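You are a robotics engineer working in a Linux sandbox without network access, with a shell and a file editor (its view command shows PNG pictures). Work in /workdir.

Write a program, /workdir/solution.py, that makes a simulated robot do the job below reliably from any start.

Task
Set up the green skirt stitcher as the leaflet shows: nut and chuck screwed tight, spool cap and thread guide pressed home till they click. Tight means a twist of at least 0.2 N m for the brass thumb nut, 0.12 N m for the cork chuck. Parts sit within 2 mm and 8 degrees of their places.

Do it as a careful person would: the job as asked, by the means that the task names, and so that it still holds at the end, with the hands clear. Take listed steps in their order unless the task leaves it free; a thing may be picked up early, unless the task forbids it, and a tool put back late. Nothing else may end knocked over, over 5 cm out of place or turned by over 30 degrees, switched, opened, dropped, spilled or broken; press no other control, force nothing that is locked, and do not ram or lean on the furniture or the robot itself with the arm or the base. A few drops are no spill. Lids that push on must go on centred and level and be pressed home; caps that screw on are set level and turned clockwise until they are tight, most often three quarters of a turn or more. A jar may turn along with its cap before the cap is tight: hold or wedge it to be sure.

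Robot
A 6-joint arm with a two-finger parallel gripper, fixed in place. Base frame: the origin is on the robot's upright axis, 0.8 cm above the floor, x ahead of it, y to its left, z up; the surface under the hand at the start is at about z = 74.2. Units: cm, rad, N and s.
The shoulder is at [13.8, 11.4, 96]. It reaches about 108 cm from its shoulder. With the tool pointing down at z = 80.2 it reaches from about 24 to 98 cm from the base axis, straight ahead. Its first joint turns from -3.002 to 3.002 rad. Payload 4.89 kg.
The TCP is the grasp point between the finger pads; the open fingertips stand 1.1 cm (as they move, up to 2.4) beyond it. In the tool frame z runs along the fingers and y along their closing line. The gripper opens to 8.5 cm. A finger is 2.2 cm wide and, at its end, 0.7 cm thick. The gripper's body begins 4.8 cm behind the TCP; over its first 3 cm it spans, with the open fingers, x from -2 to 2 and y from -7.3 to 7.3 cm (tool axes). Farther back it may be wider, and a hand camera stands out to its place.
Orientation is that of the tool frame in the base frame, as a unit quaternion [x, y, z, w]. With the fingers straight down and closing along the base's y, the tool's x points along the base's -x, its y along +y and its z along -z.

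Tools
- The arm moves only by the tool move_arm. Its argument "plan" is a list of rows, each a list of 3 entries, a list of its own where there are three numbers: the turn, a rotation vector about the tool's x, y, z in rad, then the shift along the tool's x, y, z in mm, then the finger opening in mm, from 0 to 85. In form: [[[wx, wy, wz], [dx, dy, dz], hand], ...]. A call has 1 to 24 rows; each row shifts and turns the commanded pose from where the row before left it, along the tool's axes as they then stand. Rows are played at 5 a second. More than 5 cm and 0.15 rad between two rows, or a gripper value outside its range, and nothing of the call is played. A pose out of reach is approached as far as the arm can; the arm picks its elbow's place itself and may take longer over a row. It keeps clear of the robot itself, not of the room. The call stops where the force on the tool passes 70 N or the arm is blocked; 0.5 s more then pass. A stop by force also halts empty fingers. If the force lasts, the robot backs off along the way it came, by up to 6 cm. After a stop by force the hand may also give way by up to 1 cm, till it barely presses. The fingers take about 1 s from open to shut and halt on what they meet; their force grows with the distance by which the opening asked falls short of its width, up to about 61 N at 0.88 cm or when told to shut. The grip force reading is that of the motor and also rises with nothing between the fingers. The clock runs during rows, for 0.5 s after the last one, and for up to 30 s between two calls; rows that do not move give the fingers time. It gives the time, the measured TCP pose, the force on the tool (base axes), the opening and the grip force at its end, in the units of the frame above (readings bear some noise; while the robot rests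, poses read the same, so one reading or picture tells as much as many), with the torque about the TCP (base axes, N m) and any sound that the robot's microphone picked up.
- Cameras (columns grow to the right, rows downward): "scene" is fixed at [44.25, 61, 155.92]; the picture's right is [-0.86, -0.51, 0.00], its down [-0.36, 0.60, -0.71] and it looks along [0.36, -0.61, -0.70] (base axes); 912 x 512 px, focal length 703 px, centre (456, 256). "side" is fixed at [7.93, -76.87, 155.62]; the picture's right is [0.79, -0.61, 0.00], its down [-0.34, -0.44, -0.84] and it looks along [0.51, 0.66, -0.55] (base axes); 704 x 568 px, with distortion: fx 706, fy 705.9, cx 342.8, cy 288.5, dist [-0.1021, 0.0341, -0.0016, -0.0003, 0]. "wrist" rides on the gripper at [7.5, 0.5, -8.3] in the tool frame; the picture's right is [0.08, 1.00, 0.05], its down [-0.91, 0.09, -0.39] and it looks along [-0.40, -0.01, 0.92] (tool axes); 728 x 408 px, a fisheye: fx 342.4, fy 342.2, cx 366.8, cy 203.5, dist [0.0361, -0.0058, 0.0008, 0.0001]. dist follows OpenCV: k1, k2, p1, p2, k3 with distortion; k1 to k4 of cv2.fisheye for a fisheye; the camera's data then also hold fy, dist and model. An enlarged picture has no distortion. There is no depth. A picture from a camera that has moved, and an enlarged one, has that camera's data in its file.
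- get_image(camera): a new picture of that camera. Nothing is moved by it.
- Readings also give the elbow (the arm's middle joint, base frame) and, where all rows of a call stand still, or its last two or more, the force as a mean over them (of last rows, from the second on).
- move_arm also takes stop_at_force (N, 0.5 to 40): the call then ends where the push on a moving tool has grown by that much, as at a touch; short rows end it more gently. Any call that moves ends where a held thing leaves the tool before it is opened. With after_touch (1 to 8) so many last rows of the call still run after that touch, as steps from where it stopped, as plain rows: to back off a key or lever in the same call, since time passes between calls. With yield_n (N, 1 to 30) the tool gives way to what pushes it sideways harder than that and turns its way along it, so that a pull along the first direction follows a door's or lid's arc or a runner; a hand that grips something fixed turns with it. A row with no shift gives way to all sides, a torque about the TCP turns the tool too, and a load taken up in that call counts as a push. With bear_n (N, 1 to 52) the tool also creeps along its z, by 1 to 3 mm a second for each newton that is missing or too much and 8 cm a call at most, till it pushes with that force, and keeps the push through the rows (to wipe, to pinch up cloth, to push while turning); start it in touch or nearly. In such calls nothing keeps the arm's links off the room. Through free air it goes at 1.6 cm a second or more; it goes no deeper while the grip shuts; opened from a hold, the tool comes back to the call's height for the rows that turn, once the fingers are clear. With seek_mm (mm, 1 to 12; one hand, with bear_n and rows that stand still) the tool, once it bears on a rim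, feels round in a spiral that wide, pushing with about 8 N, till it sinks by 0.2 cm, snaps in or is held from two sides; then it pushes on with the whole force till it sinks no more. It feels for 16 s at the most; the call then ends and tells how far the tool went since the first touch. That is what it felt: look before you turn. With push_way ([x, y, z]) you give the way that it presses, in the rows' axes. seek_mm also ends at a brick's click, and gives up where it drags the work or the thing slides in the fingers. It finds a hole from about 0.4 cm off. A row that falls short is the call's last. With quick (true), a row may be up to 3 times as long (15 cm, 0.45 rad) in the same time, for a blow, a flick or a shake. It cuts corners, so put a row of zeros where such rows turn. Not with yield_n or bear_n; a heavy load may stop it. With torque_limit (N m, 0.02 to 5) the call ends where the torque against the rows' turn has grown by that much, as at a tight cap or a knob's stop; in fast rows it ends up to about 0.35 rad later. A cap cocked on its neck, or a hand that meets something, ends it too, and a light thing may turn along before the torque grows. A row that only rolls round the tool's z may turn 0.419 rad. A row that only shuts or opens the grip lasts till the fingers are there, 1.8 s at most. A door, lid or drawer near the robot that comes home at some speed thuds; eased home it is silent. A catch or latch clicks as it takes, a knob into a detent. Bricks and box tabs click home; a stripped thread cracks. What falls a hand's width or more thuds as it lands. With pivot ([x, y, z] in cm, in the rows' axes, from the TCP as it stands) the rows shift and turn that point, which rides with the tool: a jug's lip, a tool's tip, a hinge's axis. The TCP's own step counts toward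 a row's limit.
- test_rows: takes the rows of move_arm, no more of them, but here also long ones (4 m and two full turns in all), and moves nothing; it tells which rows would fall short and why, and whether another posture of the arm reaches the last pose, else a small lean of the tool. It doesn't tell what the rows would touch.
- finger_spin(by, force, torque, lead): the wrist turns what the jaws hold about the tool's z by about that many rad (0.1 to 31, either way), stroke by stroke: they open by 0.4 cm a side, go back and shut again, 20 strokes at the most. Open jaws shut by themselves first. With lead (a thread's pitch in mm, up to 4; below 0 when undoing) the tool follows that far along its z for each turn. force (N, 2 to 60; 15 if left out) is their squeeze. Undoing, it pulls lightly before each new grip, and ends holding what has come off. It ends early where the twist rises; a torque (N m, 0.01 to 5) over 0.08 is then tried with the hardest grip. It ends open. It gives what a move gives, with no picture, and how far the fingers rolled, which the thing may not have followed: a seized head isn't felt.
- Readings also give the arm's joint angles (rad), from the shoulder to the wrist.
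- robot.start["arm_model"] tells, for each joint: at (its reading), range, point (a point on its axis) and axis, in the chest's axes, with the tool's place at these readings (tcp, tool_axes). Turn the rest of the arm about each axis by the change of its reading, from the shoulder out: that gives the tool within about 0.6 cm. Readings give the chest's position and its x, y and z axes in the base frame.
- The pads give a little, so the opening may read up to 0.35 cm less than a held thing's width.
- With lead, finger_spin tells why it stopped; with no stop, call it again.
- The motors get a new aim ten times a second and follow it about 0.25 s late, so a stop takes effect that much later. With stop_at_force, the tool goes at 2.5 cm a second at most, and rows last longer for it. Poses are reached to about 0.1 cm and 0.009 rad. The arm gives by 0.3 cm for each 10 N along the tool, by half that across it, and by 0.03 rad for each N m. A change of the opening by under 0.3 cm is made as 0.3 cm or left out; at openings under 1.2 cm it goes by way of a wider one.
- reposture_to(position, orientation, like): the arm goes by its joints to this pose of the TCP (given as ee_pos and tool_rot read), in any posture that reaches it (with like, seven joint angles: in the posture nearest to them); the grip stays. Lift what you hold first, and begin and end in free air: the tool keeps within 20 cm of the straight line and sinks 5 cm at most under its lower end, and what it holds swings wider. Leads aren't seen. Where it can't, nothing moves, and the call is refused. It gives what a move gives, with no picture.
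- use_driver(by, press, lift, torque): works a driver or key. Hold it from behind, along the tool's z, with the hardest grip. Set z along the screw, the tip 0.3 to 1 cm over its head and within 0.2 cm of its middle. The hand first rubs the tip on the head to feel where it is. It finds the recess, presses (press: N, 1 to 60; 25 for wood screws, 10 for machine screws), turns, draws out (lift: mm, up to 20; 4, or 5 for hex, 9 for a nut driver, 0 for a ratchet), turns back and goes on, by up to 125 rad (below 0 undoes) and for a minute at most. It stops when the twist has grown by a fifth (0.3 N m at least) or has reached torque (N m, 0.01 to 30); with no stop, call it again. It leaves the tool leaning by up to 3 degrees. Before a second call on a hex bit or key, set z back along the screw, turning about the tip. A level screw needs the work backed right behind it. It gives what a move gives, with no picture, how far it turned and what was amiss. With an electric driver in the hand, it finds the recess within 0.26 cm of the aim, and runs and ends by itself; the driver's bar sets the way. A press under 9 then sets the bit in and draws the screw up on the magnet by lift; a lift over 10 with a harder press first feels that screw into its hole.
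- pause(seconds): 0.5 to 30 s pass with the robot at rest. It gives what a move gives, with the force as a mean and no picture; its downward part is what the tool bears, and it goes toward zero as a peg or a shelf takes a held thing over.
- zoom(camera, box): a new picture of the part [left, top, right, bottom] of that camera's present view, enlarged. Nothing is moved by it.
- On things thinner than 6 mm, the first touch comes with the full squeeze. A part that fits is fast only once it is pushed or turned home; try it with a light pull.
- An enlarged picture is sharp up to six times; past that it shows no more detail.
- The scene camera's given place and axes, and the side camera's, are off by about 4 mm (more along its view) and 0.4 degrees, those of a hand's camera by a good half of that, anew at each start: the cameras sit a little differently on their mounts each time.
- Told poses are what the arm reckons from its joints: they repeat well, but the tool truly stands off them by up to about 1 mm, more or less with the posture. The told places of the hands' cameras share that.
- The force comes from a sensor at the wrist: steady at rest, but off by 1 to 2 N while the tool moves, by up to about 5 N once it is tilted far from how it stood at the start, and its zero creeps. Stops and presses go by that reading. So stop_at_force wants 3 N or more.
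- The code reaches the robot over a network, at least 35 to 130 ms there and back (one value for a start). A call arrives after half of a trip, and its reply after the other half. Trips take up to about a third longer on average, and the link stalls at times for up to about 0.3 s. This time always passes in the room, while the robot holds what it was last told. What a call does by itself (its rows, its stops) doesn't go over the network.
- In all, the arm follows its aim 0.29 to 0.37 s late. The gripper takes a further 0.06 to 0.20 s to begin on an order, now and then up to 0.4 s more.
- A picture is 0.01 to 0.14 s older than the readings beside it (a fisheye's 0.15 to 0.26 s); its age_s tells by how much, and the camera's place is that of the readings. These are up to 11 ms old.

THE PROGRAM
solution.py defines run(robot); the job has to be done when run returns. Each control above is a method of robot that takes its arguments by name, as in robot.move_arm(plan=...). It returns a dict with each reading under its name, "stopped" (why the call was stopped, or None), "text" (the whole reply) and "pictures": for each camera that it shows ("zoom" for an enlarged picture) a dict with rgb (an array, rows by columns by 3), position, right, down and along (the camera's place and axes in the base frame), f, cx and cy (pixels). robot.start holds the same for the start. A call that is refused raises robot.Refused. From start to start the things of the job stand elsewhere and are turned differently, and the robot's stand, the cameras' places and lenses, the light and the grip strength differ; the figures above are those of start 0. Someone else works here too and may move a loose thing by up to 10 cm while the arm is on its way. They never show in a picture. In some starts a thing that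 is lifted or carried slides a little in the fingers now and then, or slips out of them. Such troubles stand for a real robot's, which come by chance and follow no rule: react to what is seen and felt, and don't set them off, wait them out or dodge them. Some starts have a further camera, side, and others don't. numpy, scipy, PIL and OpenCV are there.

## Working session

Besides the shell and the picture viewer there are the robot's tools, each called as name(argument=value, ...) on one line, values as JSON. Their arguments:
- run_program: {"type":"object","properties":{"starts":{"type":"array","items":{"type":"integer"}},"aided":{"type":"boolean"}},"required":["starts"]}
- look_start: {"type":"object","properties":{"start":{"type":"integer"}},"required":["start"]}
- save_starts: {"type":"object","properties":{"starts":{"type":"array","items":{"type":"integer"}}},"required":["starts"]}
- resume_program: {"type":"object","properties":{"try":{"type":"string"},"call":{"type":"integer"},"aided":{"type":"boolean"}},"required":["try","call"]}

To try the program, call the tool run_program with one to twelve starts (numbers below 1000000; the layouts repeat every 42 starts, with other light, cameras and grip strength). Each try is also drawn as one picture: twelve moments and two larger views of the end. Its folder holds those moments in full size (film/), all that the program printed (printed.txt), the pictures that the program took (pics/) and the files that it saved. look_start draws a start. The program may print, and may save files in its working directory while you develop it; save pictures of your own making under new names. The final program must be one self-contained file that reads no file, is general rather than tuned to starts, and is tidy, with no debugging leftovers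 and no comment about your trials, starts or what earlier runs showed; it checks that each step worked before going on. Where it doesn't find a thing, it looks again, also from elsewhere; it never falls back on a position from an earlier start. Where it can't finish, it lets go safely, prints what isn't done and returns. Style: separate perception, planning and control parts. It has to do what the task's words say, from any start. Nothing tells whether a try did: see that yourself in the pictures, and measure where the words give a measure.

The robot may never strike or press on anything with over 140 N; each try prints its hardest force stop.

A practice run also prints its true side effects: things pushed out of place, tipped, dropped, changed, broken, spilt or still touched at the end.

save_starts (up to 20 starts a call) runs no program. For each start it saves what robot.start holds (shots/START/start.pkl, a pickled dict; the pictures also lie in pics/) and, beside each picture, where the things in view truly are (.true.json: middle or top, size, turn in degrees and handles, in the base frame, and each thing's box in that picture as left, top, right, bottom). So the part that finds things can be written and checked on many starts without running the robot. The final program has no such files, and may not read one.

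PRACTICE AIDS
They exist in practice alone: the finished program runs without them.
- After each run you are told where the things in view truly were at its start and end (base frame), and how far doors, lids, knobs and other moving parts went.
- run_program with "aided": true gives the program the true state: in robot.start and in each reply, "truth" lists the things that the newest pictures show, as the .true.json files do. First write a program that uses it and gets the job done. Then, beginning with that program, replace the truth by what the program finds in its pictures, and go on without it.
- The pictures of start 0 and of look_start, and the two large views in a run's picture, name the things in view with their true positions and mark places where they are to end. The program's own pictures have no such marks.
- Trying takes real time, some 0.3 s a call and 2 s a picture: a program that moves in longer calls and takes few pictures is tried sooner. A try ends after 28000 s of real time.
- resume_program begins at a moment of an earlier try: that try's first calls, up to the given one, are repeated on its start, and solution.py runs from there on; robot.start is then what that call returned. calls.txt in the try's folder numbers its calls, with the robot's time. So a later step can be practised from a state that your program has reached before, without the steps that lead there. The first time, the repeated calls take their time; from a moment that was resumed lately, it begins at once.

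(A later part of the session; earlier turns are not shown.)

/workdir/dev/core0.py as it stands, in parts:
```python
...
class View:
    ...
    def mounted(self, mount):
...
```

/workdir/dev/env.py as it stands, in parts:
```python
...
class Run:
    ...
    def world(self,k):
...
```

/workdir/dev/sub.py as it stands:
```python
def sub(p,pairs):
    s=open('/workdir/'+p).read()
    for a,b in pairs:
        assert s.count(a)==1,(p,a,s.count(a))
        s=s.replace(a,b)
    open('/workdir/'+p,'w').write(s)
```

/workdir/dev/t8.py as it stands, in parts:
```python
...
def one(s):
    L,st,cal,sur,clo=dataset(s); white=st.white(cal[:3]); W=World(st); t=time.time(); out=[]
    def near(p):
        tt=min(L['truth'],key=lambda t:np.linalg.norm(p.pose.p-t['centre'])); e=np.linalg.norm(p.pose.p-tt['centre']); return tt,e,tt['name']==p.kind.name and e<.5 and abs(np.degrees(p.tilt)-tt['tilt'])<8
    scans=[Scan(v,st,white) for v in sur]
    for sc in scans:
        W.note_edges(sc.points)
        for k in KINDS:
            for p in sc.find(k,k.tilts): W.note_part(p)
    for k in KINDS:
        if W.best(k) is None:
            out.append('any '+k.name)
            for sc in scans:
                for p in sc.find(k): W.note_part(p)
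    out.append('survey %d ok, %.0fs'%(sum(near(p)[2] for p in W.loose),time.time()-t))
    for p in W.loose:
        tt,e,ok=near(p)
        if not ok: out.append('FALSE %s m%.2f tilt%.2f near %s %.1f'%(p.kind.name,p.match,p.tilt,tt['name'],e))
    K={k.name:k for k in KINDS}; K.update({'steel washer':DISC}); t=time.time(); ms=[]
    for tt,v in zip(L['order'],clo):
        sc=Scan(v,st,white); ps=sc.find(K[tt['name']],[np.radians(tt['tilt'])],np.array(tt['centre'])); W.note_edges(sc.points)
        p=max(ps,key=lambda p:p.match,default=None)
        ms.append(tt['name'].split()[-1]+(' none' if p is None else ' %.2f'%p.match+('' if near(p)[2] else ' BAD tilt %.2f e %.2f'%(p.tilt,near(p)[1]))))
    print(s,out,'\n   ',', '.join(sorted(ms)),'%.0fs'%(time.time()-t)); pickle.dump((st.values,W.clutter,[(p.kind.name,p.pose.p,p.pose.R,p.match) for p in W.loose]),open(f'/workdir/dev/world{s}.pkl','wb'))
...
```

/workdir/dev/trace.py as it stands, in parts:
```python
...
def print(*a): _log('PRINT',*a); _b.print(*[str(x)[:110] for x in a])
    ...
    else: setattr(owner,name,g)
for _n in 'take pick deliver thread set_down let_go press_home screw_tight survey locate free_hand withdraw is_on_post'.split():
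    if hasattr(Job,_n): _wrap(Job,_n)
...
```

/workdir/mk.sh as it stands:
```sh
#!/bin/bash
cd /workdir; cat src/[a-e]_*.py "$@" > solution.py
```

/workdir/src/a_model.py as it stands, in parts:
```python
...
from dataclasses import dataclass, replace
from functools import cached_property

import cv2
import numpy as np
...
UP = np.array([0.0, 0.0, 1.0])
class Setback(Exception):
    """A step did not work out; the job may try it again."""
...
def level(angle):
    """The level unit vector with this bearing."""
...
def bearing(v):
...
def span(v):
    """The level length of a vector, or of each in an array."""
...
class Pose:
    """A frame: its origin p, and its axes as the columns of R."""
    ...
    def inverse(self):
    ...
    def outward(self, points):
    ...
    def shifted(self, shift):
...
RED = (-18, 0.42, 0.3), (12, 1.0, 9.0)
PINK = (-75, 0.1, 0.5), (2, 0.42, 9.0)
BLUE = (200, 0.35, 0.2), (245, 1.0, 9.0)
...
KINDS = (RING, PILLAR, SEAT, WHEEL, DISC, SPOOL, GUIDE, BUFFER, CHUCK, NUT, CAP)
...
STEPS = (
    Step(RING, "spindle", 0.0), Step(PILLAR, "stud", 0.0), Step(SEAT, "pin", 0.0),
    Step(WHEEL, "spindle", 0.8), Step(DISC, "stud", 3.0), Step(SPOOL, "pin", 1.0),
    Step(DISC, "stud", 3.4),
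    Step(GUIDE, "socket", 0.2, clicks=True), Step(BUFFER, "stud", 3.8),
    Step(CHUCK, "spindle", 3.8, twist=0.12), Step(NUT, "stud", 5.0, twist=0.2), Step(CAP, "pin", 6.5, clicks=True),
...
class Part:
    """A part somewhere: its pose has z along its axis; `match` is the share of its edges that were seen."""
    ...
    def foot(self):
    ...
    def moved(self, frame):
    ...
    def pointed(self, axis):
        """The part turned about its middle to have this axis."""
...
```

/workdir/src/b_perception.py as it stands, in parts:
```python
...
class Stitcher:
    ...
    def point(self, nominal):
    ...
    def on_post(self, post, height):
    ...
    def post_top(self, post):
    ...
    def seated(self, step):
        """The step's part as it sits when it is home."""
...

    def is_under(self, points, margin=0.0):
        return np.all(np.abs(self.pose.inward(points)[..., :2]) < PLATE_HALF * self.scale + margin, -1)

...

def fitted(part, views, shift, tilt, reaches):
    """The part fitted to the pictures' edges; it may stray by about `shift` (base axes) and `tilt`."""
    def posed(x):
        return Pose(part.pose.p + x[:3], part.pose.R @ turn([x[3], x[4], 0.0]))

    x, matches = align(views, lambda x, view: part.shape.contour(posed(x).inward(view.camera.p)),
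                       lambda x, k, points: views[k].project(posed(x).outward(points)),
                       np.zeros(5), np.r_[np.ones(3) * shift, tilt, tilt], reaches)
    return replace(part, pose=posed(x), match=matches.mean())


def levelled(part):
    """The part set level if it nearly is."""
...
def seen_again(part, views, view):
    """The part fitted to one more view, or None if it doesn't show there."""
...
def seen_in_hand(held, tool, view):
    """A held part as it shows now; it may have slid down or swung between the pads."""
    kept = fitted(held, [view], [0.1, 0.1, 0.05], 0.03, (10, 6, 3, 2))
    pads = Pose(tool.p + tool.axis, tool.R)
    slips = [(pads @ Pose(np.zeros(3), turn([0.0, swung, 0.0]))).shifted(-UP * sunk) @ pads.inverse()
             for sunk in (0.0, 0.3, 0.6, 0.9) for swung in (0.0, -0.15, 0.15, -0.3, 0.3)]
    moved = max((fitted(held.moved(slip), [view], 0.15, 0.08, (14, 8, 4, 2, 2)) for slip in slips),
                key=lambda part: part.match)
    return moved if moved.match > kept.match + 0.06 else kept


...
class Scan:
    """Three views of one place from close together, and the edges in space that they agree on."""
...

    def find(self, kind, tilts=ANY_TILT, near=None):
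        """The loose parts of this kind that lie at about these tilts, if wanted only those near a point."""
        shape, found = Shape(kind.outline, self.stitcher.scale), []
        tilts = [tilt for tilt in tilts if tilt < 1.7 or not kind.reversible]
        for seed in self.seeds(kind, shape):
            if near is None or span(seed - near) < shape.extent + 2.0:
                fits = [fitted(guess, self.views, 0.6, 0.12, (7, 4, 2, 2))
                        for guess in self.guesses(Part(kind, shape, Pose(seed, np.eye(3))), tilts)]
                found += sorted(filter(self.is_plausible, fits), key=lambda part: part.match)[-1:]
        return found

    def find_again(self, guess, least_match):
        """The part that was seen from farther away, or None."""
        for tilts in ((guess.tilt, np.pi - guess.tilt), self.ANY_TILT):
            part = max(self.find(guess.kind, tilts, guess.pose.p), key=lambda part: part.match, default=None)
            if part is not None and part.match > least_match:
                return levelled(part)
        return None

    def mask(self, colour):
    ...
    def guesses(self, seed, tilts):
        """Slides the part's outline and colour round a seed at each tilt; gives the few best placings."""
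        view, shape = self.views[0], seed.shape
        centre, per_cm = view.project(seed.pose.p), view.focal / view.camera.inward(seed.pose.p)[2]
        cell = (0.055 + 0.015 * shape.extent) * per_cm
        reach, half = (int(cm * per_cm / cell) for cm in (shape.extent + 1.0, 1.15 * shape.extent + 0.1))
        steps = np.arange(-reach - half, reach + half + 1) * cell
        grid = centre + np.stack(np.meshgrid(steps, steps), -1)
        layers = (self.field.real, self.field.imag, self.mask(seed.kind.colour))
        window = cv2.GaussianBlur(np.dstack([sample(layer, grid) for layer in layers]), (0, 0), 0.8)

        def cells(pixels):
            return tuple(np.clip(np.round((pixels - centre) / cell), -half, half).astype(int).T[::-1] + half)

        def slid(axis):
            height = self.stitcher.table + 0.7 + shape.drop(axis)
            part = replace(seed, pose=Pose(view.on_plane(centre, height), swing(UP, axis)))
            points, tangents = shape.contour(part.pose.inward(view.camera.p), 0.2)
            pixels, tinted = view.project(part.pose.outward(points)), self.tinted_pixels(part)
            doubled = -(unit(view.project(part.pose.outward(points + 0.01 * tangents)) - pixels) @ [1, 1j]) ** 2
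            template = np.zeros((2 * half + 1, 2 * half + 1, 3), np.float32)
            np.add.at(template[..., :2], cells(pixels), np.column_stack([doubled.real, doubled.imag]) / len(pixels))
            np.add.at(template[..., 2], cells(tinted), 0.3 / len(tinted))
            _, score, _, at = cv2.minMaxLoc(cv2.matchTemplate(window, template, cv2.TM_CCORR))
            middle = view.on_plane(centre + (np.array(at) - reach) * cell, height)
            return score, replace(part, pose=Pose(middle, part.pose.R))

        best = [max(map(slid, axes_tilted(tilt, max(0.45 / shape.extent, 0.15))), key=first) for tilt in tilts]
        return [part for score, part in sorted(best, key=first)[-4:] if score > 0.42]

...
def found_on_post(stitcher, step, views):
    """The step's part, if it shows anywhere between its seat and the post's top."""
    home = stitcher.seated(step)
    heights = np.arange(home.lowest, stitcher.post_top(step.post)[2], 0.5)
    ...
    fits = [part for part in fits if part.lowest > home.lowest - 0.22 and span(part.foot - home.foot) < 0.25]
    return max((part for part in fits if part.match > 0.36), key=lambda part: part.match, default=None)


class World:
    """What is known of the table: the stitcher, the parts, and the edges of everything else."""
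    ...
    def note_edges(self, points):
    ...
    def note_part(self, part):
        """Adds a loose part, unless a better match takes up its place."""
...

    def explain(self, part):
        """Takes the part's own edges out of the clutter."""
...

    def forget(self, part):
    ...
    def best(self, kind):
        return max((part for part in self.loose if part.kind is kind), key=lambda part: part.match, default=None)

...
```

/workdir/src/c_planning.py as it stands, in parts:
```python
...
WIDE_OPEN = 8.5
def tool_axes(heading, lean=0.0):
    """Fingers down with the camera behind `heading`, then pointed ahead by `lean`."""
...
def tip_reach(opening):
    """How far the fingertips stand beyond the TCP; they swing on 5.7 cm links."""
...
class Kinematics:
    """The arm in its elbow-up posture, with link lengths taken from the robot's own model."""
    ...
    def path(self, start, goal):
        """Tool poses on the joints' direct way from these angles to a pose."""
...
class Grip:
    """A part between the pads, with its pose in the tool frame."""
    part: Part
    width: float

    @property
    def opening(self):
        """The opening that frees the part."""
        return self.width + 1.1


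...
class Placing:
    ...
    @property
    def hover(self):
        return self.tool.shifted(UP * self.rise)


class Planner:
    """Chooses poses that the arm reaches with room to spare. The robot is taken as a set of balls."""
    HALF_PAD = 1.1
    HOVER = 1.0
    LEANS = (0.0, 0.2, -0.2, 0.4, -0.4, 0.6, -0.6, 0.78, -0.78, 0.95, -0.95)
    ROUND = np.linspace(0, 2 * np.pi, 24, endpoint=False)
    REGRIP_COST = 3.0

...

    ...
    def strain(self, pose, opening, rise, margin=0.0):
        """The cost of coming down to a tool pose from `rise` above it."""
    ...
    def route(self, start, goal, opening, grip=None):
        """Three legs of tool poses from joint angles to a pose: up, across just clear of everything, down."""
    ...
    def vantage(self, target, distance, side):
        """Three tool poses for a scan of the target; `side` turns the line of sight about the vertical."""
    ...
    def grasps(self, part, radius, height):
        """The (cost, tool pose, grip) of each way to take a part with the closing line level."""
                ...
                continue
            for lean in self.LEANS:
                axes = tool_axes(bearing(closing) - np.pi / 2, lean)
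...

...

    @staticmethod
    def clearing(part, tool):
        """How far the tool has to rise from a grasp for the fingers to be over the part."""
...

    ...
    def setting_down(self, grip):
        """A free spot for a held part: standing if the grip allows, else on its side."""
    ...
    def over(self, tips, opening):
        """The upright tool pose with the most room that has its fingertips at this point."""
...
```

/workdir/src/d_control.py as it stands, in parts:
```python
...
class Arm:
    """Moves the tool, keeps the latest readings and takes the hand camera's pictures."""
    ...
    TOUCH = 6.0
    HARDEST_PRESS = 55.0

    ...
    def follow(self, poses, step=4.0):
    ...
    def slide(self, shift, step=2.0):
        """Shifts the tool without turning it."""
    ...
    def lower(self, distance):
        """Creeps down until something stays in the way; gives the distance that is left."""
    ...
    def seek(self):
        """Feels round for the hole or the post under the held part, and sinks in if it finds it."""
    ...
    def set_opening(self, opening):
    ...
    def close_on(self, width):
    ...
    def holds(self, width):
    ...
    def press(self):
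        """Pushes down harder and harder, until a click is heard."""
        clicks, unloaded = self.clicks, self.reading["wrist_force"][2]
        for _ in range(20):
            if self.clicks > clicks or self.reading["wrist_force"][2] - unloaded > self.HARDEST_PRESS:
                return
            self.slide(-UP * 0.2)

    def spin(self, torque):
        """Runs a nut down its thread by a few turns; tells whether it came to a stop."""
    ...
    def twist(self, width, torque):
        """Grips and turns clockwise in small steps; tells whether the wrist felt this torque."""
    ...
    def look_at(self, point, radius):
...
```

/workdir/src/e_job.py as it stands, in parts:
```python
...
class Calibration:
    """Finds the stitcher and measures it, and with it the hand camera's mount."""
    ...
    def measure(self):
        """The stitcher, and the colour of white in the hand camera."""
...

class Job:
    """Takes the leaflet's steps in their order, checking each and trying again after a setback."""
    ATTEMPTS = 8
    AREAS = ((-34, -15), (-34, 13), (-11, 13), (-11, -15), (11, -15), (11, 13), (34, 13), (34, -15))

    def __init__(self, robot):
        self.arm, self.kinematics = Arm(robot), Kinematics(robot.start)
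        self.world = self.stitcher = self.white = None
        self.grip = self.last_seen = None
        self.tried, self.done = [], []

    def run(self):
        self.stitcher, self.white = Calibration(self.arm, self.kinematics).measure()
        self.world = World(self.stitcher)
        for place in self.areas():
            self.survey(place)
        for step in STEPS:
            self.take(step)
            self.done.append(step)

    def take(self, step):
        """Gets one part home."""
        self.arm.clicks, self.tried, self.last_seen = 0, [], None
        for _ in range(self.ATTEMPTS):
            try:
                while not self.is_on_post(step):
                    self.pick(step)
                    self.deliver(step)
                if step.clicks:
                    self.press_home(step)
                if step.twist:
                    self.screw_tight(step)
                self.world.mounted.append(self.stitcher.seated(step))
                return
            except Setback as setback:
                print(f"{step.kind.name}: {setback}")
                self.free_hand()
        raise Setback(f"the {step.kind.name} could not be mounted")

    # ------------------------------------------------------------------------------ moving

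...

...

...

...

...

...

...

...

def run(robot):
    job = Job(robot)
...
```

```bash
cd /workdir; python - <<'E'
import sys; sys.path.insert(0,'dev')
from sub import sub
s=open('src/e_job.py').read()
s=s[:s.index('class Job:')]+'''class Job:
    """Takes the leaflet's steps in their order, checking each and trying again after a setback."""
    AREAS = ((-34, -15), (-34, 13), (-11, 13), (-11, -15), (11, -15), (11, 13), (34, 13), (34, -15))
    SEARCHES = ((0.0, 0.53), (1.2, 0.47), (-1.2, 0.47))

    def __init__(self, robot):
        self.arm, self.kinematics = Arm(robot), Kinematics(robot.start)
        self.world = self.stitcher = self.white = self.grip = None
        self.tried, self.done = [], []

    def run(self):
        self.stitcher, self.white = Calibration(self.arm, self.kinematics).measure()
        self.world = World(self.stitcher)
        for place in self.areas():
            self.survey(place)
        for step in STEPS:
            self.take(step)

    def take(self, step):
        self.arm.clicks, self.tried = 0, []
        self.insist(self.put_on_post, step, 12)
        self.world.mounted.append(self.stitcher.seated(step))
        if step.clicks:
            self.insist(self.press_home, step, 3)
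        if step.twist:
            self.insist(self.screw_tight, step, 3)
        self.done.append(step)

    def insist(self, action, step, attempts):
        """Repeats an action until it tells that it is done."""
        for _ in range(attempts):
            try:
                if action(step):
                    return
            except Setback as setback:
                print(f"{step.kind.name}: {setback}")
                self.free_hand()
        raise Setback(f"the {step.kind.name} could not be brought home")

    # ------------------------------------------------------------------------------ moving

    def planner(self):
        return Planner(self.kinematics, self.arm.camera, self.world)

    def go(self, goal, opening=None):
        """Goes to a tool pose over whatever is in the way, and gives the fingers this opening on the way."""
        opening = self.arm.opening if opening is None else opening
        up, across, down = self.planner().route(self.arm.joints, goal, opening, self.grip)
        self.arm.follow(up)
        self.arm.opening = opening
        self.arm.follow(across)
        self.arm.follow(down, 2.5)

    def reach_down(self, tool):
        if self.arm.lower(self.arm.pose.p[2] - tool.p[2]) > 0.3:
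            raise Setback("the fingers were blocked on their way down")

    def let_go(self):
        self.arm.set_opening(self.arm.width + Grip.SLACK)
        if self.grip:
            self.world.expect(self.grip.part.moved(self.arm.pose))
        self.grip = None
        with suppress(Setback):
            self.arm.slide(UP * 3.0)

    def free_hand(self):
        """Puts down whatever the fingers hold and gets them clear."""
        if self.grip and self.arm.holds(self.grip.width):
            with suppress(Setback):
                self.go(self.planner().setting_down(self.grip).hover)
        if self.grip and self.arm.holds(self.grip.width):
            self.arm.lower(self.grip.part.moved(self.arm.pose).lowest - self.stitcher.table + 0.3)
        self.let_go()

    def withdraw(self):
        self.free_hand()
        if self.world:
            self.go(self.planner().over(self.stitcher.pose.p + UP * 22, WIDE_OPEN), WIDE_OPEN)

    # ----------------------------------------------------------------------------- looking

    def areas(self):
        return [self.stitcher.pose.outward([*area, 0.0]) for area in self.AREAS]

    def scan(self, place, distance, radius, side):
        target = np.r_[place[:2], self.stitcher.table + 1.0]
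        poses = self.planner().vantage(target, distance, side)
        self.go(poses[0], WIDE_OPEN)
        views = [self.arm.look_at(target, radius)]
        for pose in poses[1:]:
            self.arm.follow([pose])
            views.append(self.arm.look_at(target, radius))
        scan = Scan(views, self.stitcher, self.white)
        self.world.note_edges(scan.points)
        return scan

    def survey(self, place, side=0.0, wanted=None):
        """Notes the parts round a place: those that lie as usual, and the wanted kind however it lies."""
        scan = self.scan(place, 45, 23, side)
        for kind in [wanted] if wanted else KINDS:
            for part in scan.find(kind, Scan.ANY_TILT if wanted else kind.tilts):
                self.world.note_part(part)

    def guesses(self, kind, side):
        """Parts that seem to be of this kind: as noted, then round the last known place, then anywhere."""
        last = (self.world.best(kind) or self.stitcher).pose.p
        places = sorted([last, *self.areas()], key=lambda place: span(place - last))
        offered = []
        while places or self.world.best(kind):
            guess = self.world.best(kind)
            if guess is None:
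                self.survey(places.pop(0), side, kind)
                continue
            self.world.forget(guess)
            if sum(span(guess.pose.p - place) < 1.0 for place in offered) < 2:
                offered.append(guess.pose.p)
                yield guess

    def locate(self, step):
        """The step's part, freshly seen from close by, and the views of it."""
        guess = self.world.best(step.kind)
        if guess and span(guess.pose.p - self.stitcher.post_top(step.post)) < 1.5:
            part, view = self.look_at_post(step)
            if part is not None:
                self.world.forget(guess)
                return part, [view]
        for side, least_match in self.SEARCHES:
            for guess in self.guesses(step.kind, side):
                scan = self.scan(guess.pose.p, 26, 10, side)
                part = scan.find_again(guess, least_match)
                if part is not None:
                    return part, scan.views
        raise Setback("it was not found")

    def look_at_post(self, step):
        home = self.stitcher.seated(step)
        view = self.arm.look_at(home.pose.p, home.shape.extent + 3)
        return found_on_post(self.stitcher, step, [view]), view

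    # ---------------------------------------------------------------------------- handling

    def put_on_post(self, step):
        """Tells if the part is on its post, as far down as it goes by itself; if not, takes it there."""
        part, views = self.locate(step)
        if self.stitcher.gap(part, step) < (1.0 if step.clicks or step.twist else 0.18):
            return True
        self.pick(part, views, step)
        for _ in range(4):
            placing = self.planner().placing(self.grip, step)
            if not placing.on_post:
                self.free_hand()
                return False
            if self.thread(placing, step):
                self.let_go()
                return False
        raise Setback("it did not go onto its post")

    def pick(self, part, views, step):
        arm = self.arm
        part = self.world.expect(part)
        tool, grip = self.planner().grasp(part, step, self.tried)
        self.tried.append(tool)
        self.go(tool.shifted(UP * Planner.clearing(part, tool)), grip.opening)
        seen = seen_again(part, views, arm.look_at(part.pose.p, part.shape.extent + 3))
        if seen is None:
            raise Setback("it is no longer in its place")
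        tool = tool.shifted(seen.pose.p - part.pose.p)
        arm.slide((tool.p - arm.pose.p) * [1, 1, 0] - UP * 0.6, 0.3)
        self.reach_down(tool)
        arm.close_on(grip.width)
        self.world.forget(part)
        self.grip = replace(grip, part=grip.part.moved(arm.pose.inverse() @ tool))

    def thread(self, placing, step):
        """Sees how the part sits in the fingers, lines it up with its post and lowers it; tells if it went on."""
        arm, top, goal = self.arm, self.stitcher.post_top(step.post), self.grip.part.moved(placing.tool)
        self.go(placing.hover)
        held = self.grip.part.moved(arm.pose)
        held = seen_in_hand(held, arm.pose, arm.look_at(held.pose.p, held.shape.extent + 3))
        self.grip = replace(self.grip, part=held.moved(arm.pose.inverse()))
        if held.tilt > 0.07 or held.lowest < top[2] + 0.45:
            return False
        arm.slide(top + UP * 0.3 - held.foot, 0.3)
        arm.lower(top[2] + 0.3 - goal.lowest)
        engaged = top[2] - 0.25
        if arm.holds(self.grip.width) and self.grip.part.moved(arm.pose).foot[2] > engaged:
            arm.seek()
        if not arm.holds(self.grip.width):
            raise Setback("it slipped from the fingers")
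        return self.grip.part.moved(arm.pose).foot[2] < engaged

    def press_home(self, step):
        """Presses on the part with closed fingertips; tells if it has clicked and sits in its place."""
        home = self.stitcher.seated(step)
        self.go(self.planner().over(home.foot + UP * (home.shape.height + 2.0), 0.0), 0.0)
        if not self.arm.clicks:
            self.arm.lower(2.3)
            self.arm.press()
            self.arm.slide(UP * 3.0)
        return self.arm.clicks > 0 and self.is_home(step)

    def screw_tight(self, step):
        """Spins the part down and twists it; tells if it has taken the twist and sits in its place."""
        arm, home = self.arm, self.stitcher.seated(step)
        radius, height = np.array(step.kind.grips[0]) * self.stitcher.scale
        tool = self.planner().over(home.foot + UP * (height + 0.4 - Planner.HALF_PAD), 2 * radius)
        self.go(tool.shifted(UP * 3.0), 2 * radius + Grip.SLACK)
        self.reach_down(tool)
        for _ in range(4):
            stopped = arm.spin(step.twist + 0.06)
            arm.follow(self.kinematics.path(arm.joints, tool))
            if stopped:
                break
        tight = arm.twist(2 * radius, step.twist + 0.17)
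        self.let_go()
        return tight and self.is_home(step)

    def is_home(self, step):
        part, _ = self.look_at_post(step)
        return part is not None and self.stitcher.gap(part, step) < 0.18


'''+s[s.index('def run(robot):'):]
open('src/e_job.py','w').write(s)
sub('src/a_model.py',[("PINK = (-75, 0.1, 0.5), (2,","PINK = (-75, 0.1, 0.5), (12,")])
sub('src/b_perception.py',[
("    def is_under(self",'''    def gap(self, part, step):
        """How far a part is from its place."""
        return np.linalg.norm(part.foot - self.on_post(step.post, step.seat))

    def is_under(self'''),
('''    def find(self, kind, tilts=ANY_TILT, near=None):
        """The loose parts of this kind that lie at about these tilts, if wanted only those near a point."""''',
'''    def find(self, kind, tilts):
        """The loose parts of this kind that lie at about these tilts."""'''),
('''            if near is None or span(seed - near) < shape.extent + 2.0:
                fits = [fitted(guess, self.views, 0.6, 0.12, (7, 4, 2, 2))
                        for guess in self.guesses(Part(kind, shape, Pose(seed, np.eye(3))), tilts)]
                found += sorted(filter(self.is_plausible, fits), key=lambda part: part.match)[-1:]
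        return found
''','''            found += self.confirm(self.guesses(Part(kind, shape, Pose(seed, np.eye(3))), tilts), (7, 4, 2, 2))
        return found

    def confirm(self, guesses, reaches):
        """The guess that fits the views best, in a list that is empty if none is plausible."""
        fits = [fitted(guess, self.views, 0.6, 0.12, reaches) for guess in guesses]
        return sorted(filter(self.is_plausible, fits), key=match_of)[-1:]
'''),
('''        """The part that was seen from farther away, or None."""
        for tilts in ((guess.tilt, np.pi - guess.tilt), self.ANY_TILT):
            part = max(self.find(guess.kind, tilts, guess.pose.p), key=lambda part: part.match, default=None)
            if part is not None and part.match > least_match:
                return levelled(part)
        return None
''','''        """The best part of the guess's kind in these views, or None."""
        found = self.confirm([guess], (12, 7, 4, 2, 2)) + self.find(guess.kind, self.ANY_TILT)
        found = [levelled(part) for part in found if part.match > least_match]
        return max(found, key=lambda part: part.match - 0.01 * span(part.pose.p - guess.pose.p), default=None)
'''),
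("if score > 0.42]","if score > 0.36]"),
("def fitted(part,",'''def match_of(part):
    return part.match


def fitted(part,'''),
('''for slip in slips),
                key=lambda part: part.match)''',"for slip in slips), key=match_of)"),
("if part.match > 0.36), key=lambda part: part.match,","if part.match > 0.36), key=match_of,"),
("if part.kind is kind), key=lambda part: part.match,","if part.kind is kind), key=match_of,"),
("    def explain(self",'''    def expect(self, part):
        """Notes a part as the first of its kind to be looked for."""
        part = replace(part, match=1.0)
        self.loose = [other for other in self.loose if np.linalg.norm(other.pose.p - part.pose.p) > 1.0] + [part]
        self.explain(part)
        return part

    def explain(self'''),
])
s=open('src/c_planning.py').read()
a,b=s.index("            for lean in self.LEANS:"),s.index("    @staticmethod\n    def clearing")
s=s[:a]+'''            for lean, offset in product(self.LEANS, self.OFFSETS):
                heading = bearing(closing) - np.pi / 2
                axes = tool_axes(heading, lean)
                corner = self.HALF_PAD * (np.cos(lean) + abs(np.sin(lean)))
                pad = middle + level(heading) * offset + UP * max(floor + corner - middle[2], 0.0)
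                overhang = max(np.abs((middle - pad) @ axes).max() + 0.25 - self.HALF_PAD, 0.0)
                tool = Pose(pad + axes[:, 2] * (self.HALF_PAD - tip_reach(width)), axes)
                yield cost + lean ** 2 + offset ** 2 + 3 * overhang, tool, Grip(squared.moved(tool.inverse()), width)

    def grasp(self, part, step, tried):
        """The tool pose and grip that take a part best, given where it goes next and what was tried in vain."""
        ways = [part] + [part.pointed(-part.pose.axis)] * bool(part.kind.reversible and part.tilt > 1.0)
        picks = [(cost + rank, tool, grip)
                 for way in ways for rank, place in enumerate(np.array(part.kind.grips) * self.stitcher.scale)
                 for cost, tool, grip in self.grasps(way, *place)]
        best, onward = (np.inf, None, None), {}
        for cost, tool, grip in sorted(picks, key=first):
            if cost >= best[0]:
                break
            cost += sum(span(tool.p - old.p) < 0.3 and np.trace(tool.R.T @ old.R) > 2.8 for old in tried)
            cost += self.strain(tool, grip.opening, self.clearing(part, tool))
            if cost < best[0]:
                hold = tuple(np.round(grip.part.pose.axis, 1))
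                if hold not in onward:
                    onward[hold] = self.placing(grip, step).cost
                best = min(best, (cost + onward[hold], tool, grip), key=first)
        if best[1] is None:
            raise Setback("it is out of reach")
        return best[1:]

'''+s[b:]
open('src/c_planning.py','w').write(s)
sub('src/a_model.py',[("from functools import cached_property\n","from functools import cached_property\nfrom itertools import product\n")])
sub('src/c_planning.py',[
("    ROUND = np","    OFFSETS = (0.0, 0.35, -0.35, 0.7, -0.7)\n    ROUND = np"),
("    width: float\n\n","    width: float\n    SLACK = 1.1\n\n"),("return self.width + 1.1","return self.width + self.SLACK"),
("    def hover(self):\n","    def hover(self):\n        if self.tool is None:\n            raise Setback(\"there is no place to put it\")\n"),
])
sub('src/d_control.py',[
("HARDEST_PRESS = 55.0","HARDEST_PRESS = 62.0"),
('''        """Pushes down harder and harder, until a click is heard."""
        clicks, unloaded = self.clicks, self.reading["wrist_force"][2]
        for _ in range(20):
            if self.clicks > clicks or self.reading["wrist_force"][2] - unloaded > self.HARDEST_PRESS:
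                return
            self.slide(-UP * 0.2)
''','''        """Pushes straight down, harder and harder, until a click is heard; then eases off."""
        clicks, unloaded, pushed = self.clicks, np.array(self.reading["wrist_force"]), np.zeros(3)
        while self.clicks == clicks and pushed[2] > -5.0:
            force = self.reading["wrist_force"] - unloaded
            if force[2] > self.HARDEST_PRESS:
                break
            step = np.r_[0.02 * force[:2], -0.22]
            self.slide(step)
            pushed += step
        self.slide(-pushed)
''')])
sub('dev/t8.py',[("for p in sc.find(k): W","for p in sc.find(k,Scan.ANY_TILT): W"),("ps=sc.find(K[tt['name']],[np.radians(tt['tilt'])],np.array(tt['centre']))","ps=sc.find(K[tt['name']],Scan.ANY_TILT); ms+=['(%s %.2f at %.1f)'%(p.kind.name,p.match,near(p)[1]) for p in ps if not near(p)[2]]")])
E
export OMP_NUM_THREADS=1 OPENBLAS_NUM_THREADS=1 PYTHONUNBUFFERED=1;  time timeout 570 python dev/t8.py 0 3 5 8 13 14 15 18
```

```text
3 ['survey 12 ok, 46s', 'FALSE tension disc m0.59 tilt0.01 near peg board 0.6'] 
    buffer 0.75, cap 0.81, chuck 0.67, disc 0.61, disc 0.68, guide 0.65, nut 0.69, pillar 0.65, ring 0.63, seat 0.66, spool 0.70, washer none, wheel 0.66 44s
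0 ['survey 12 ok, 52s'] 
    buffer 0.77, cap 0.87, chuck 0.69, disc 0.71, disc 0.77, guide 0.64, nut 0.68, pillar 0.74, ring 0.79, seat 0.73, spool 0.73, washer none, wheel 0.66 51s
5 ['any brass thumb nut', 'survey 12 ok, 42s', 'FALSE spool seat m0.47 tilt0.17 near yellow disc 8.2', 'FALSE cork chuck m0.49 tilt0.31 near yellow disc 0.4'] 
    buffer 0.66, cap 0.82, chuck 0.60, disc 0.66, disc 0.66, guide 0.74, nut 0.68, pillar 0.70, ring 0.74, seat 0.72, spool 0.73, washer none, wheel 0.59 44s
8 ['survey 12 ok, 44s', 'FALSE tension disc m0.57 tilt0.09 near peg board 0.4', 'FALSE tension buffer m0.50 tilt0.07 near parts board 8.1'] 
    buffer 0.73, cap 0.79, chuck 0.63, disc 0.65, disc 0.67, guide 0.65, nut 0.66, pillar 0.68, ring 0.74, seat 0.73, spool 0.72, washer none, wheel 0.65 50s
13 ['survey 12 ok, 40s'] 
    buffer 0.72, cap 0.81, chuck 0.67, disc 0.67, disc 0.70, guide 0.74, nut 0.68, pillar 0.67, ring 0.70, seat 0.75, spool 0.69, washer none, wheel 0.65 57s
14 ['survey 12 ok, 72s'] 
    buffer 0.65, cap 0.82, chuck 0.59, disc 0.68, disc 0.68, guide 0.59, nut 0.67, pillar 0.66, ring 0.68, seat 0.68, spool 0.70, washer none, wheel 0.59 55s
15 ['survey 12 ok, 54s'] 
    buffer 0.75, cap 0.86, chuck 0.67, disc 0.67, disc 0.72, guide 0.69, nut 0.67, pillar 0.73, ring 0.77, seat 0.72, spool 0.76, washer none, wheel 0.65 64s
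18 ['survey 12 ok, 53s'] 
    buffer 0.75, cap 0.83, chuck 0.71, disc 0.67, disc 0.72, guide 0.64, nut 0.65, pillar 0.68, ring 0.71, seat 0.74, spool 0.71, washer none, wheel 0.60 48s
real	7m16.064s
user	13m37.323s
sys	0m6.144s
```

```bash
cd /workdir; export OMP_NUM_THREADS=1; (python dev/t10.py 0 3 5 8 > /tmp/a.txt 2>&1 &) ; python dev/t10.py 13 14 15 18; sleep 8; cat /tmp/a.txt
```

```text
13 disc(r92 w2.8 lean0.2 c0.0>post lean0.2 c0.1) guide(r105 w1.4 lean-0.8 c0.8>table lean-0.7 c6.8)(r64 w1.8 lean0.8 c0.3>post lean-0.8 c1.0) 7s
14 guide(r84 w1.4 lean-0.0 c0.0>table lean-0.1 c6.1)(r72 w1.8 lean-0.6 c0.0>post lean1.0 c1.5) chuck(r96 w3.6 lean0.2 c0.2>post lean0.2 c0.1) 8s
15 seat(r76 w4.6 lean-0.2 c0.0>post lean-0.2 c0.4) guide(r60 w1.9 lean-0.8 c0.0>post lean0.7 c0.9) 6s
18 ring(r98 w2.9 lean0.4 c0.0>post lean0.4 c0.4) wheel(r91 w2.7 lean0.2 c0.0>post lean0.2 c0.1) spool(r103 w3.6 lean0.6 c0.1>post lean0.6 c0.6) guide(r64 w1.7 lean-0.6 c0.5>post lean0.9 c1.2) 6s
0 seat(r93 w4.4 lean0.2 c0.0>post lean0.2 c0.3) spool(r103 w3.8 lean0.6 c0.0>post lean0.6 c0.6) guide(r79 w1.4 lean-0.6 c0.3>post lean0.9 c1.3) 6s
3 pillar(r94 w1.6 lean0.2 c0.0>post lean0.2 c0.1) guide(r76 w1.9 lean0.6 c1.0>post lean-0.9 c1.3) 6s
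5 ring(r93 w2.9 lean0.2 c0.0>post lean0.2 c0.4) wheel(r100 w2.7 lean0.4 c0.1>post lean0.4 c0.3) guide(r61 w1.7 lean-0.8 c0.0>post lean0.7 c0.8) buffer(r93 w1.7 lean0.2 c0.0>post lean0.2 c0.1) chuck(r97 w3.4 lean0.4 c0.0>post lean0.4 c0.3) nut(r86 w2.5 lean-0.2 c0.7>post lean0.5 c0.5) 6s
8 ring(r92 w3.1 lean0.2 c0.0>post lean0.2 c0.3) pillar(r85 w1.7 lean-0.0 c0.2>post lean0.0 c0.1) seat(r84 w4.6 lean-0.0 c0.0>post lean-0.0 c0.5) guide(r59 w1.5 lean-0.8 c0.1>post lean0.5 c0.5) chuck(r104 w3.7 lean0.6 c0.7>post lean0.6 c0.6) cap(r91 w2.9 lean0.2 c0.0>post lean0.2 c0.1) 7s
```

```bash
cd /workdir; sed -i "s/for _n in 'take pick deliver thread set_down let_go press_home screw_tight survey locate free_hand withdraw is_on_post'/for _n in 'take thread press_home screw_tight survey locate free_hand withdraw'/" dev/trace.py; ./mk.sh dev/trace.py
cat > dev/dig.py <<'E'
"""Digest of a run's log: one line per part, and everything unusual."""
import sys,re,glob,numpy as np
for d in [x for a in sys.argv[1:] for x in sorted(glob.glob(f'/workdir/runs/{a}' if '_' in a else f'/workdir/runs/{int(a):03d}_*'))]:
    print('##',d.split('/')[-1]); row=''; pic=0; odd=False; mins={}
    def flush():
        if row and odd: print('  ',row)
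    for l in open(d+'/log.txt'):
        t=l.split()
        if '. pic' in l: pic=int(t[-1]); continue
        m=re.search(r' m([\d.]+)',l); e=re.search(r'ERR\[([^\]]*)\] tilt (\d+)/(\d+)',l)
        def info(tag,low):
            global row,odd
            if not m: row+=f' {tag}:NONE@{pic}'; odd=True; return
            row+=f' {tag}{m[1]}'; mins[tag]=min(mins.get(tag,1),float(m[1]))
            if float(m[1])<low: row+=f'@{pic}'; odd=True
            if e and (np.abs(np.array(e[1].split(),float)).max()>.17 or abs(int(e[2])-int(e[3]))>3): row+=f'(ERR {e[1]} {e[2]}/{e[3]} @{pic})'; odd=True
        if '> take' in l: flush(); row=f'{t[0]}s {t[-1]}:'; odd=t[-1]=='guide'; n=0; g=0
        elif '< locate' in l: info('loc',.5)
        elif '= seen_again' in l: info('again',.5)
        elif '= seen_in_hand' in l: info('hand',.36)
        elif '= found_on_post' in l: info('post',.5)
        elif '= grasp' in l:
            z=float(re.search(r' z\[([^\]]*)\]',l)[1].split()[2]); row+=' G(lean%.1f w%s)'%(np.arccos(min(-z,1)),re.search(r' w([\d.]+)\)',l)[1]); g+=1; odd|=g>1
        elif '> thread' in l:
            z=float(re.search(r' z\[([^\]]*)\]',l)[1].split()[2]); row+=' T(%s lean%.1f)'%(t[3][8:],np.arccos(min(-z,1))); n+=1; odd|=n>1
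        elif '> survey' in l and row: row+=' survey'; odd=True
        elif '> seek' in l: row+=' SEEK'; odd=True
        elif '> withdraw' in l: flush(); row=''; odd=False
        elif '> free_hand' in l and row: row+=' free'; odd=True
        elif 'PRINT' in l: row+=f' [{t[0]}s @{pic} '+l.split('PRINT')[1].strip()[:100]+']'; odd=True
        elif re.search(r'\. (move|fing)',l):
            F=np.array(re.search(r'F \[([^\]]*)\]',l)[1].split(','),float); tail=l.split(' j6 ')[1].split(None,1); tail=tail[1].strip() if len(tail)>1 else ''
            if '. fing' in l: row+=' spin'+tail[:4]+('' if 'rose to the torque' in tail or len(tail)<8 else tail)
            elif tail and not re.match(r'stopped in row \d+: the force on the tool changed',tail): row+=f' <{tail[:60]} F{F}>'; odd=True
        elif '< twist' in l and 'True' not in l: row+=' twistFAIL'; odd=True
        elif 'Traceback' in l or 'Error' in l or l.startswith('  File'): print(l.rstrip())
    flush(); print('   mins',mins)
E
python dev/dig.py 15
```

```text
## 015_start0
   386s guide: loc0.64 G(lean0.6 w1.41) again0.68 T(c1.31 lean0.9) hand0.48 post0.58 <snap F[-11.6   1.   49.3]>
   479s chuck: loc0.66 G(lean0.0 w3.63) again0.63 T(c0.08 lean0.0) hand0.57 SEEK <stopped in row 4: it sank and bears again, or is held from t F[0.7 1.3 0.5]> post0.58 spin17.4 post0.54
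   795s cap: loc0.80 G(lean0.0 w2.82) again0.81 T(c0.08 lean0.0) hand0.73 post0.86 <snap F[-4.8 -0.9 17.3]>
    [840s @106 The stitcher is set up.]
   mins {'loc': 0.63, 'again': 0.52, 'hand': 0.39, 'post': 0.54}
## 015_start19
   393s guide: survey survey survey survey survey survey survey survey survey survey survey survey survey survey survey survey survey survey survey survey loc0.67 G(lean0.8 w1.37) again0.65 T(c0.83 lean0.7) hand0.50 post0.61 <snap  stopped in row 10: the held thing left the tool; the c F[-0.2 -0.7  0.5]> [634s @143 thread guide: a move ended early (stopped in row 10: the held thing left the tool; the commanded pos] free post0.73
   777s nut: loc0.67 G(lean0.2 w2.60) again0.62 [790s @161 brass thumb nut: the fingers were blocked on their way down] free survey loc0.67 G(lean0.2 w2.60) again0.62 T(c0.14 lean0.2) hand0.74 post0.73 spin18.5 spin14.3 post0.70
   976s cap: loc0.87 G(lean0.0 w2.74) again0.73 T(c0.08 lean0.0) hand0.73 post0.83 <snap F[-2.5 -1.4 11.2]>
    [1012s @177 The stitcher is set up.]
   mins {'loc': 0.64, 'again': 0.53, 'hand': 0.39, 'post': 0.61}
```

run_program(starts=[8,13,14,5], aided=true)

```text
start 8: the program ran to its end; ended at 1074 s after 517 calls; force stops 1, the hardest at 71 N; side effects: none; picture: runs/016_start8/film.png
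truly, at the start (base frame, cm): spool seat middle [65.6, 58.6, 76.0], turned 79.0 degrees; thread spool middle [56.2, 47.5, 78.3], turned -93.0 degrees; brass pillar middle [79.3, 43.0, 77.0], turned -11.0 degrees; tension disc middle [65.3, 15.5, 77.5], turned -108.0 degrees; tension disc middle [64.8, 8.9, 77.5], turned -79.0 degrees; tension buffer middle [59.8, 33.1, 76.1], turned 179.0 degrees; bronze ring middle [85.7, 45.3, 75.9], turned -89.0 degrees; hand wheel middle [53.5, 57.4, 77.0], turned 115.0 degrees; spool cap middle [73.3, 61.2, 76.2], turned 147.0 degrees; brass thumb nut middle [74.9, 14.9, 77.1], turned 76.0 degrees; thread guide middle [65.4, 3.5, 76.6], turned -138.0 degrees; cork chuck middle [91.9, 59.1, 76.9], turned -50.0 degrees; steel washer middle [58.7, -3.2, 77.3], turned 71.0 degrees; yellow disc middle [52.1, -0.9, 77.3], turned 71.0 degrees; red disc middle [65.3, -5.5, 77.3], turned 71.0 degrees; peg board middle [59.3, -3.4, 76.6], turned -109.0 degrees
truly, at the end (base frame, cm): spool seat middle [71.9, 48.7, 77.6], turned 80.0 degrees; thread spool middle [71.8, 48.7, 81.0], turned -93.0 degrees; brass pillar middle [72.3, 41.7, 78.7], turned 7.0 degrees; tension disc middle [72.3, 41.6, 80.9], turned -90.0 degrees; tension disc middle [72.3, 41.6, 80.5], turned -10.0 degrees; tension buffer middle [72.2, 41.6, 81.7], turned -175.0 degrees; bronze ring middle [73.0, 27.9, 77.5], turned -62.0 degrees; hand wheel middle [73.1, 27.9, 79.5], turned 85.0 degrees; spool cap middle [71.9, 48.7, 84.7], turned 139.0 degrees; brass thumb nut middle [72.3, 41.6, 83.1], turned -161.0 degrees; thread guide middle [74.4, 35.7, 80.4], turned -164.0 degrees; cork chuck middle [73.1, 27.9, 82.5], turned 98.0 degrees; leaflet middle [100.9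, 34.6, 87.8], turned -84.0 degrees; parts board middle [72.9, 11.8, 76.8], turned -95.0 degrees
thread guide: a move ended early (stopped in row 1: the force on the tool passed its limit at 71 N (the readin
The stitcher is set up.

start 13: the program ran to its end; ended at 1047 s after 540 calls; force stops 0; side effects: none; picture: runs/016_start13/film.png
truly, at the start (base frame, cm): spool seat middle [35.2, 48.0, 75.2], turned 94.0 degrees; thread spool middle [47.5, 79.7, 77.4], turned 30.0 degrees; brass pillar middle [63.3, 47.7, 76.2], turned 140.0 degrees; tension disc middle [76.5, 49.8, 76.7], turned 5.0 degrees; tension disc middle [82.8, 50.3, 76.7], turned -9.0 degrees; tension buffer middle [52.3, 76.4, 75.3], turned 47.0 degrees; bronze ring middle [22.1, 84.4, 75.1], turned -79.0 degrees; hand wheel middle [35.5, 83.7, 76.2], turned -63.0 degrees; spool cap middle [24.2, 55.3, 75.4], turned 30.0 degrees; brass thumb nut middle [44.0, 52.4, 75.4], turned 62.0 degrees; thread guide middle [81.9, 73.0, 75.5], turned 109.0 degrees; cork chuck middle [40.1, 68.7, 76.0], turned -99.0 degrees
truly, at the end (base frame, cm): spool seat middle [46.0, 65.2, 76.8], turned 93.0 degrees; thread spool middle [45.9, 65.2, 80.0], turned 24.0 degrees; brass pillar middle [52.5, 63.8, 77.8], turned 149.0 degrees; tension disc middle [52.5, 63.8, 79.4], turned 21.0 degrees; tension disc middle [52.6, 63.8, 79.8], turned 12.0 degrees; tension buffer middle [52.5, 63.8, 80.6], turned 61.0 degrees; bronze ring middle [65.4, 61.1, 76.7], turned -130.0 degrees; hand wheel middle [65.3, 61.0, 78.6], turned -94.0 degrees; spool cap middle [45.9, 65.2, 83.5], turned 23.0 degrees; brass thumb nut middle [52.5, 63.8, 82.0], turned -149.0 degrees; thread guide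 middle [58.5, 64.2, 79.4], turned -49.0 degrees; cork chuck middle [65.3, 61.1, 81.4], turned 111.0 degrees; parts board middle [79.0, 57.5, 75.9], turned 5.0 degrees; leaflet middle [62.3, 95.2, 88.9], turned -13.0 degrees; orange wheel middle [18.5, 65.8, 76.5], turned -32.0 degrees
The stitcher is set up.

start 14: the program ran to its end; ended at 1390 s after 711 calls; force stops 0; side effects: none; picture: runs/016_start14/film.png
truly, at the start (base frame, cm): spool seat middle [74.7, 57.4, 75.8], turned -147.0 degrees; thread spool middle [63.7, 46.8, 78.1], turned 96.0 degrees; brass pillar middle [72.6, -5.4, 76.8], turned 55.0 degrees; tension disc middle [58.0, 4.2, 77.4], turned -87.0 degrees; tension disc middle [59.1, -2.1, 77.4], turned -67.0 degrees; tension buffer middle [80.5, 32.3, 75.9], turned 147.0 degrees; bronze ring middle [80.6, 38.3, 75.7], turned 74.0 degrees; hand wheel middle [74.8, 45.6, 76.8], turned 12.0 degrees; spool cap middle [47.9, 46.5, 76.1], turned 45.0 degrees; brass thumb nut middle [82.9, 11.1, 76.1], turned 128.0 degrees; thread guide middle [87.2, 21.2, 76.1], turned -76.0 degrees; cork chuck middle [87.9, 49.7, 76.7], turned 37.0 degrees
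truly, at the end (base frame, cm): spool seat middle [68.9, 37.3, 77.5], turned -163.0 degrees; thread spool middle [68.9, 37.3, 80.7], turned 89.0 degrees; brass pillar middle [68.3, 30.5, 78.5], turned 127.0 degrees; tension disc middle [68.4, 30.5, 80.2], turned -91.0 degrees; tension disc middle [68.3, 30.5, 80.6], turned -93.0 degrees; tension buffer middle [68.4, 30.5, 81.4], turned 133.0 degrees; bronze ring middle [67.3, 17.2, 77.4], turned 136.0 degrees; hand wheel middle [67.3, 17.2, 79.3], turned -16.0 degrees; spool cap middle [68.9, 37.3, 84.3], turned 22.0 degrees; brass thumb nut middle [68.4, 30.4, 82.7], turned 88.0 degrees; thread guide middle [69.6, 24.5, 80.1], turned -151.0 degrees; cork chuck middle [67.3, 17.2, 82.2], turned 2.0 degrees; parts board middle [66.0, 2.4, 76.6], turned -80.0 degrees; leaflet middle [100.8, 23.7, 89.3], turned -95.0 degrees
The stitcher is set up.

start 5: the program ran to its end; ended at 1088 s after 554 calls; force stops 0; side effects: none; picture: runs/016_start5/film.png
truly, at the start (base frame, cm): spool seat middle [61.4, 31.6, 74.6], turned 25.0 degrees; thread spool middle [60.8, 58.9, 76.7], turned 95.0 degrees; brass pillar middle [93.6, 21.4, 75.5], turned -21.0 degrees; tension disc middle [73.9, 8.9, 76.0], turned 101.0 degrees; tension disc middle [73.3, 2.8, 76.0], turned -90.0 degrees; tension buffer middle [92.0, 34.6, 74.7], turned -7.0 degrees; bronze ring middle [89.8, 40.1, 74.5], turned 139.0 degrees; hand wheel middle [81.8, 64.8, 75.5], turned -79.0 degrees; spool cap middle [68.8, 55.4, 74.8], turned -176.0 degrees; brass thumb nut middle [80.6, 42.3, 75.1], turned -65.0 degrees; thread guide middle [66.9, -2.6, 74.8], turned 176.0 degrees; cork chuck middle [88.8, 50.4, 75.4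], turned 9.0 degrees
truly, at the end (base frame, cm): spool seat middle [74.1, 42.8, 76.1], turned 32.0 degrees; thread spool middle [74.1, 42.7, 79.2], turned 79.0 degrees; brass pillar middle [74.9, 36.3, 77.0], turned -11.0 degrees; tension disc middle [74.9, 36.3, 78.7], turned 109.0 degrees; tension disc middle [74.9, 36.3, 79.0], turned -64.0 degrees; tension buffer middle [74.9, 36.3, 79.8], turned -4.0 degrees; bronze ring middle [76.5, 23.8, 76.0], turned -165.0 degrees; hand wheel middle [76.4, 23.8, 77.8], turned -114.0 degrees; spool cap middle [74.1, 42.7, 82.6], turned 169.0 degrees; brass thumb nut middle [74.9, 36.3, 81.1], turned -23.0 degrees; thread guide middle [77.2, 31.0, 78.6], turned -179.0 degrees; cork chuck middle [76.5, 23.8, 80.6], turned 178.0 degrees; leaflet middle [108.0, 36.5, 88.2], turned -83.0 degrees; parts board middle [80.7, 5.1, 75.3], turned -96.0 degrees
bronze ring: a move ended early (stopped in row 10: the held thing left the tool; the commanded pose is now th
spool seat: it is no longer in its place
The stitcher is set up.
```

```bash
cd /workdir; python dev/dig.py 16
```

```text
## 016_start13
   496s guide: loc0.70 G(lean0.8 w1.39) again0.69 free loc0.76 G(lean0.6 w1.78) again0.63 T(c1.33 lean0.9) hand0.76 post0.69 loc0.69 <snap F[-2.6 -1.  33.3]> post0.75
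   932s cap: loc0.85 G(lean0.0 w2.77) again0.74 T(c0.08 lean0.0) hand0.78 post0.81 loc0.81 <snap  stopped in row 12: the force on the tool changed by as F[-0.2  0.4  1.1]> post0.75
    [988s @112 The stitcher is set up.]
   mins {'loc': 0.59, 'again': 0.6, 'hand': 0.5, 'post': 0.58}
## 016_start14
   324s wheel: loc0.60 G(lean0.0 w2.80) again0.57 T(c0.08 lean0.0) hand0.58 T(c0.08 lean0.0) hand0.58 post0.52 loc0.52
   490s disc: loc0.68(ERR  0.05  0.02 -0.2  0/0 @72) G(lean0.0 w2.82) again0.69 T(c0.08 lean0.0) hand0.74 post0.73 loc0.73
   524s guide: loc0.58 G(lean0.0 w1.41) again0.63 free survey survey survey survey survey survey survey survey survey survey survey survey survey survey survey survey survey loc0.57 G(lean0.6 w1.81) again0.61 T(c1.32 lean0.9) hand0.59 post0.67 loc0.67 <snap F[-2.3  0.2 12.5]> post0.76
   880s buffer: loc0.65 G(lean0.0 w1.81) again0.68 T(c0.12 lean0.0) hand0.44(ERR  0.19  0.11 -0.25 2/0 @148) SEEK <stopped in row 4: it sank and bears again, or is held from t F[-0.4 -0.4  1.3]> post0.62 loc0.62
   1303s cap: loc0.79 G(lean0.0 w2.82) again0.71 T(c0.08 lean0.0) hand0.69 post0.83 loc0.83 <snap F[-2.1 -2.3 23.2]> post0.68
    [1351s @170 The stitcher is set up.]
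   mins {'loc': 0.52, 'again': 0.5, 'hand': 0.44, 'post': 0.52}
## 016_start5
   176s ring: loc0.71 G(lean0.2 w2.87) again0.69 T(c0.27 lean0.2) <thud  stopped in row 10: the held thing left the tool; the c F[ 0.3 -0.5 -0.7]> [201s @36 bronze ring: a move ended early (stopped in row 10: the held thing left the tool; the commanded pose] free loc0.68 G(lean0.0 w2.87) again0.63 T(c0.32 lean0.0) hand0.75 post0.62 loc0.62
   273s seat: loc0.64 G(lean0.0 w4.20) again:NONE@52 [291s @52 spool seat: it is no longer in its place] free loc0.73 G(lean0.0 w4.20) again0.68 T(c0.32 lean0.0) hand0.74 post0.61 loc0.61
   507s guide: loc0.69 G(lean0.8 w1.72) again0.69 T(c0.87 lean0.7) hand0.69 post0.62 loc0.62 <snap  stopped in row 12: the force on the tool changed by as F[0.4 0.  0.3]> post0.76
   951s cap: loc0.79 G(lean0.0 w2.68) again0.80 T(c0.10 lean0.0) hand0.73 post0.80 loc0.80 <snap F[-1.4 -2.1 44.6]> post0.76
    [1005s @116 The stitcher is set up.]
   mins {'loc': 0.52, 'again': 0.55, 'hand': 0.38, 'post': 0.52}
## 016_start8
   505s guide: loc0.61 G(lean0.8 w1.46) again0.67 T(c0.49 lean0.5) hand0.46(ERR -0.03 -0.01 -0.08 5/1 @79) T(c0.38 lean0.5) hand0.48(ERR  0.03 -0.11 -0.07 0/5 @80) post0.64 loc0.64 <snap  stopped in row 12: the force on the tool changed by as F[-0.7  0.2  0.5]> <stopped in row 1: the force on the tool passed its limit at  F[-3.1 -1.   3.9]> [581s @81 thread guide: a move ended early (stopped in row 1: the force on the tool passed its limit at 71 N (] free post0.65
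   954s cap: loc0.83 G(lean0.2 w2.91) again0.77 T(c0.15 lean0.2) hand0.68 post0.69 loc0.69 <snap F[-2.8 -1.4 20.8]> post0.65
    [1005s @109 The stitcher is set up.]
   mins {'loc': 0.52, 'again': 0.61, 'hand': 0.4, 'post': 0.52}
```

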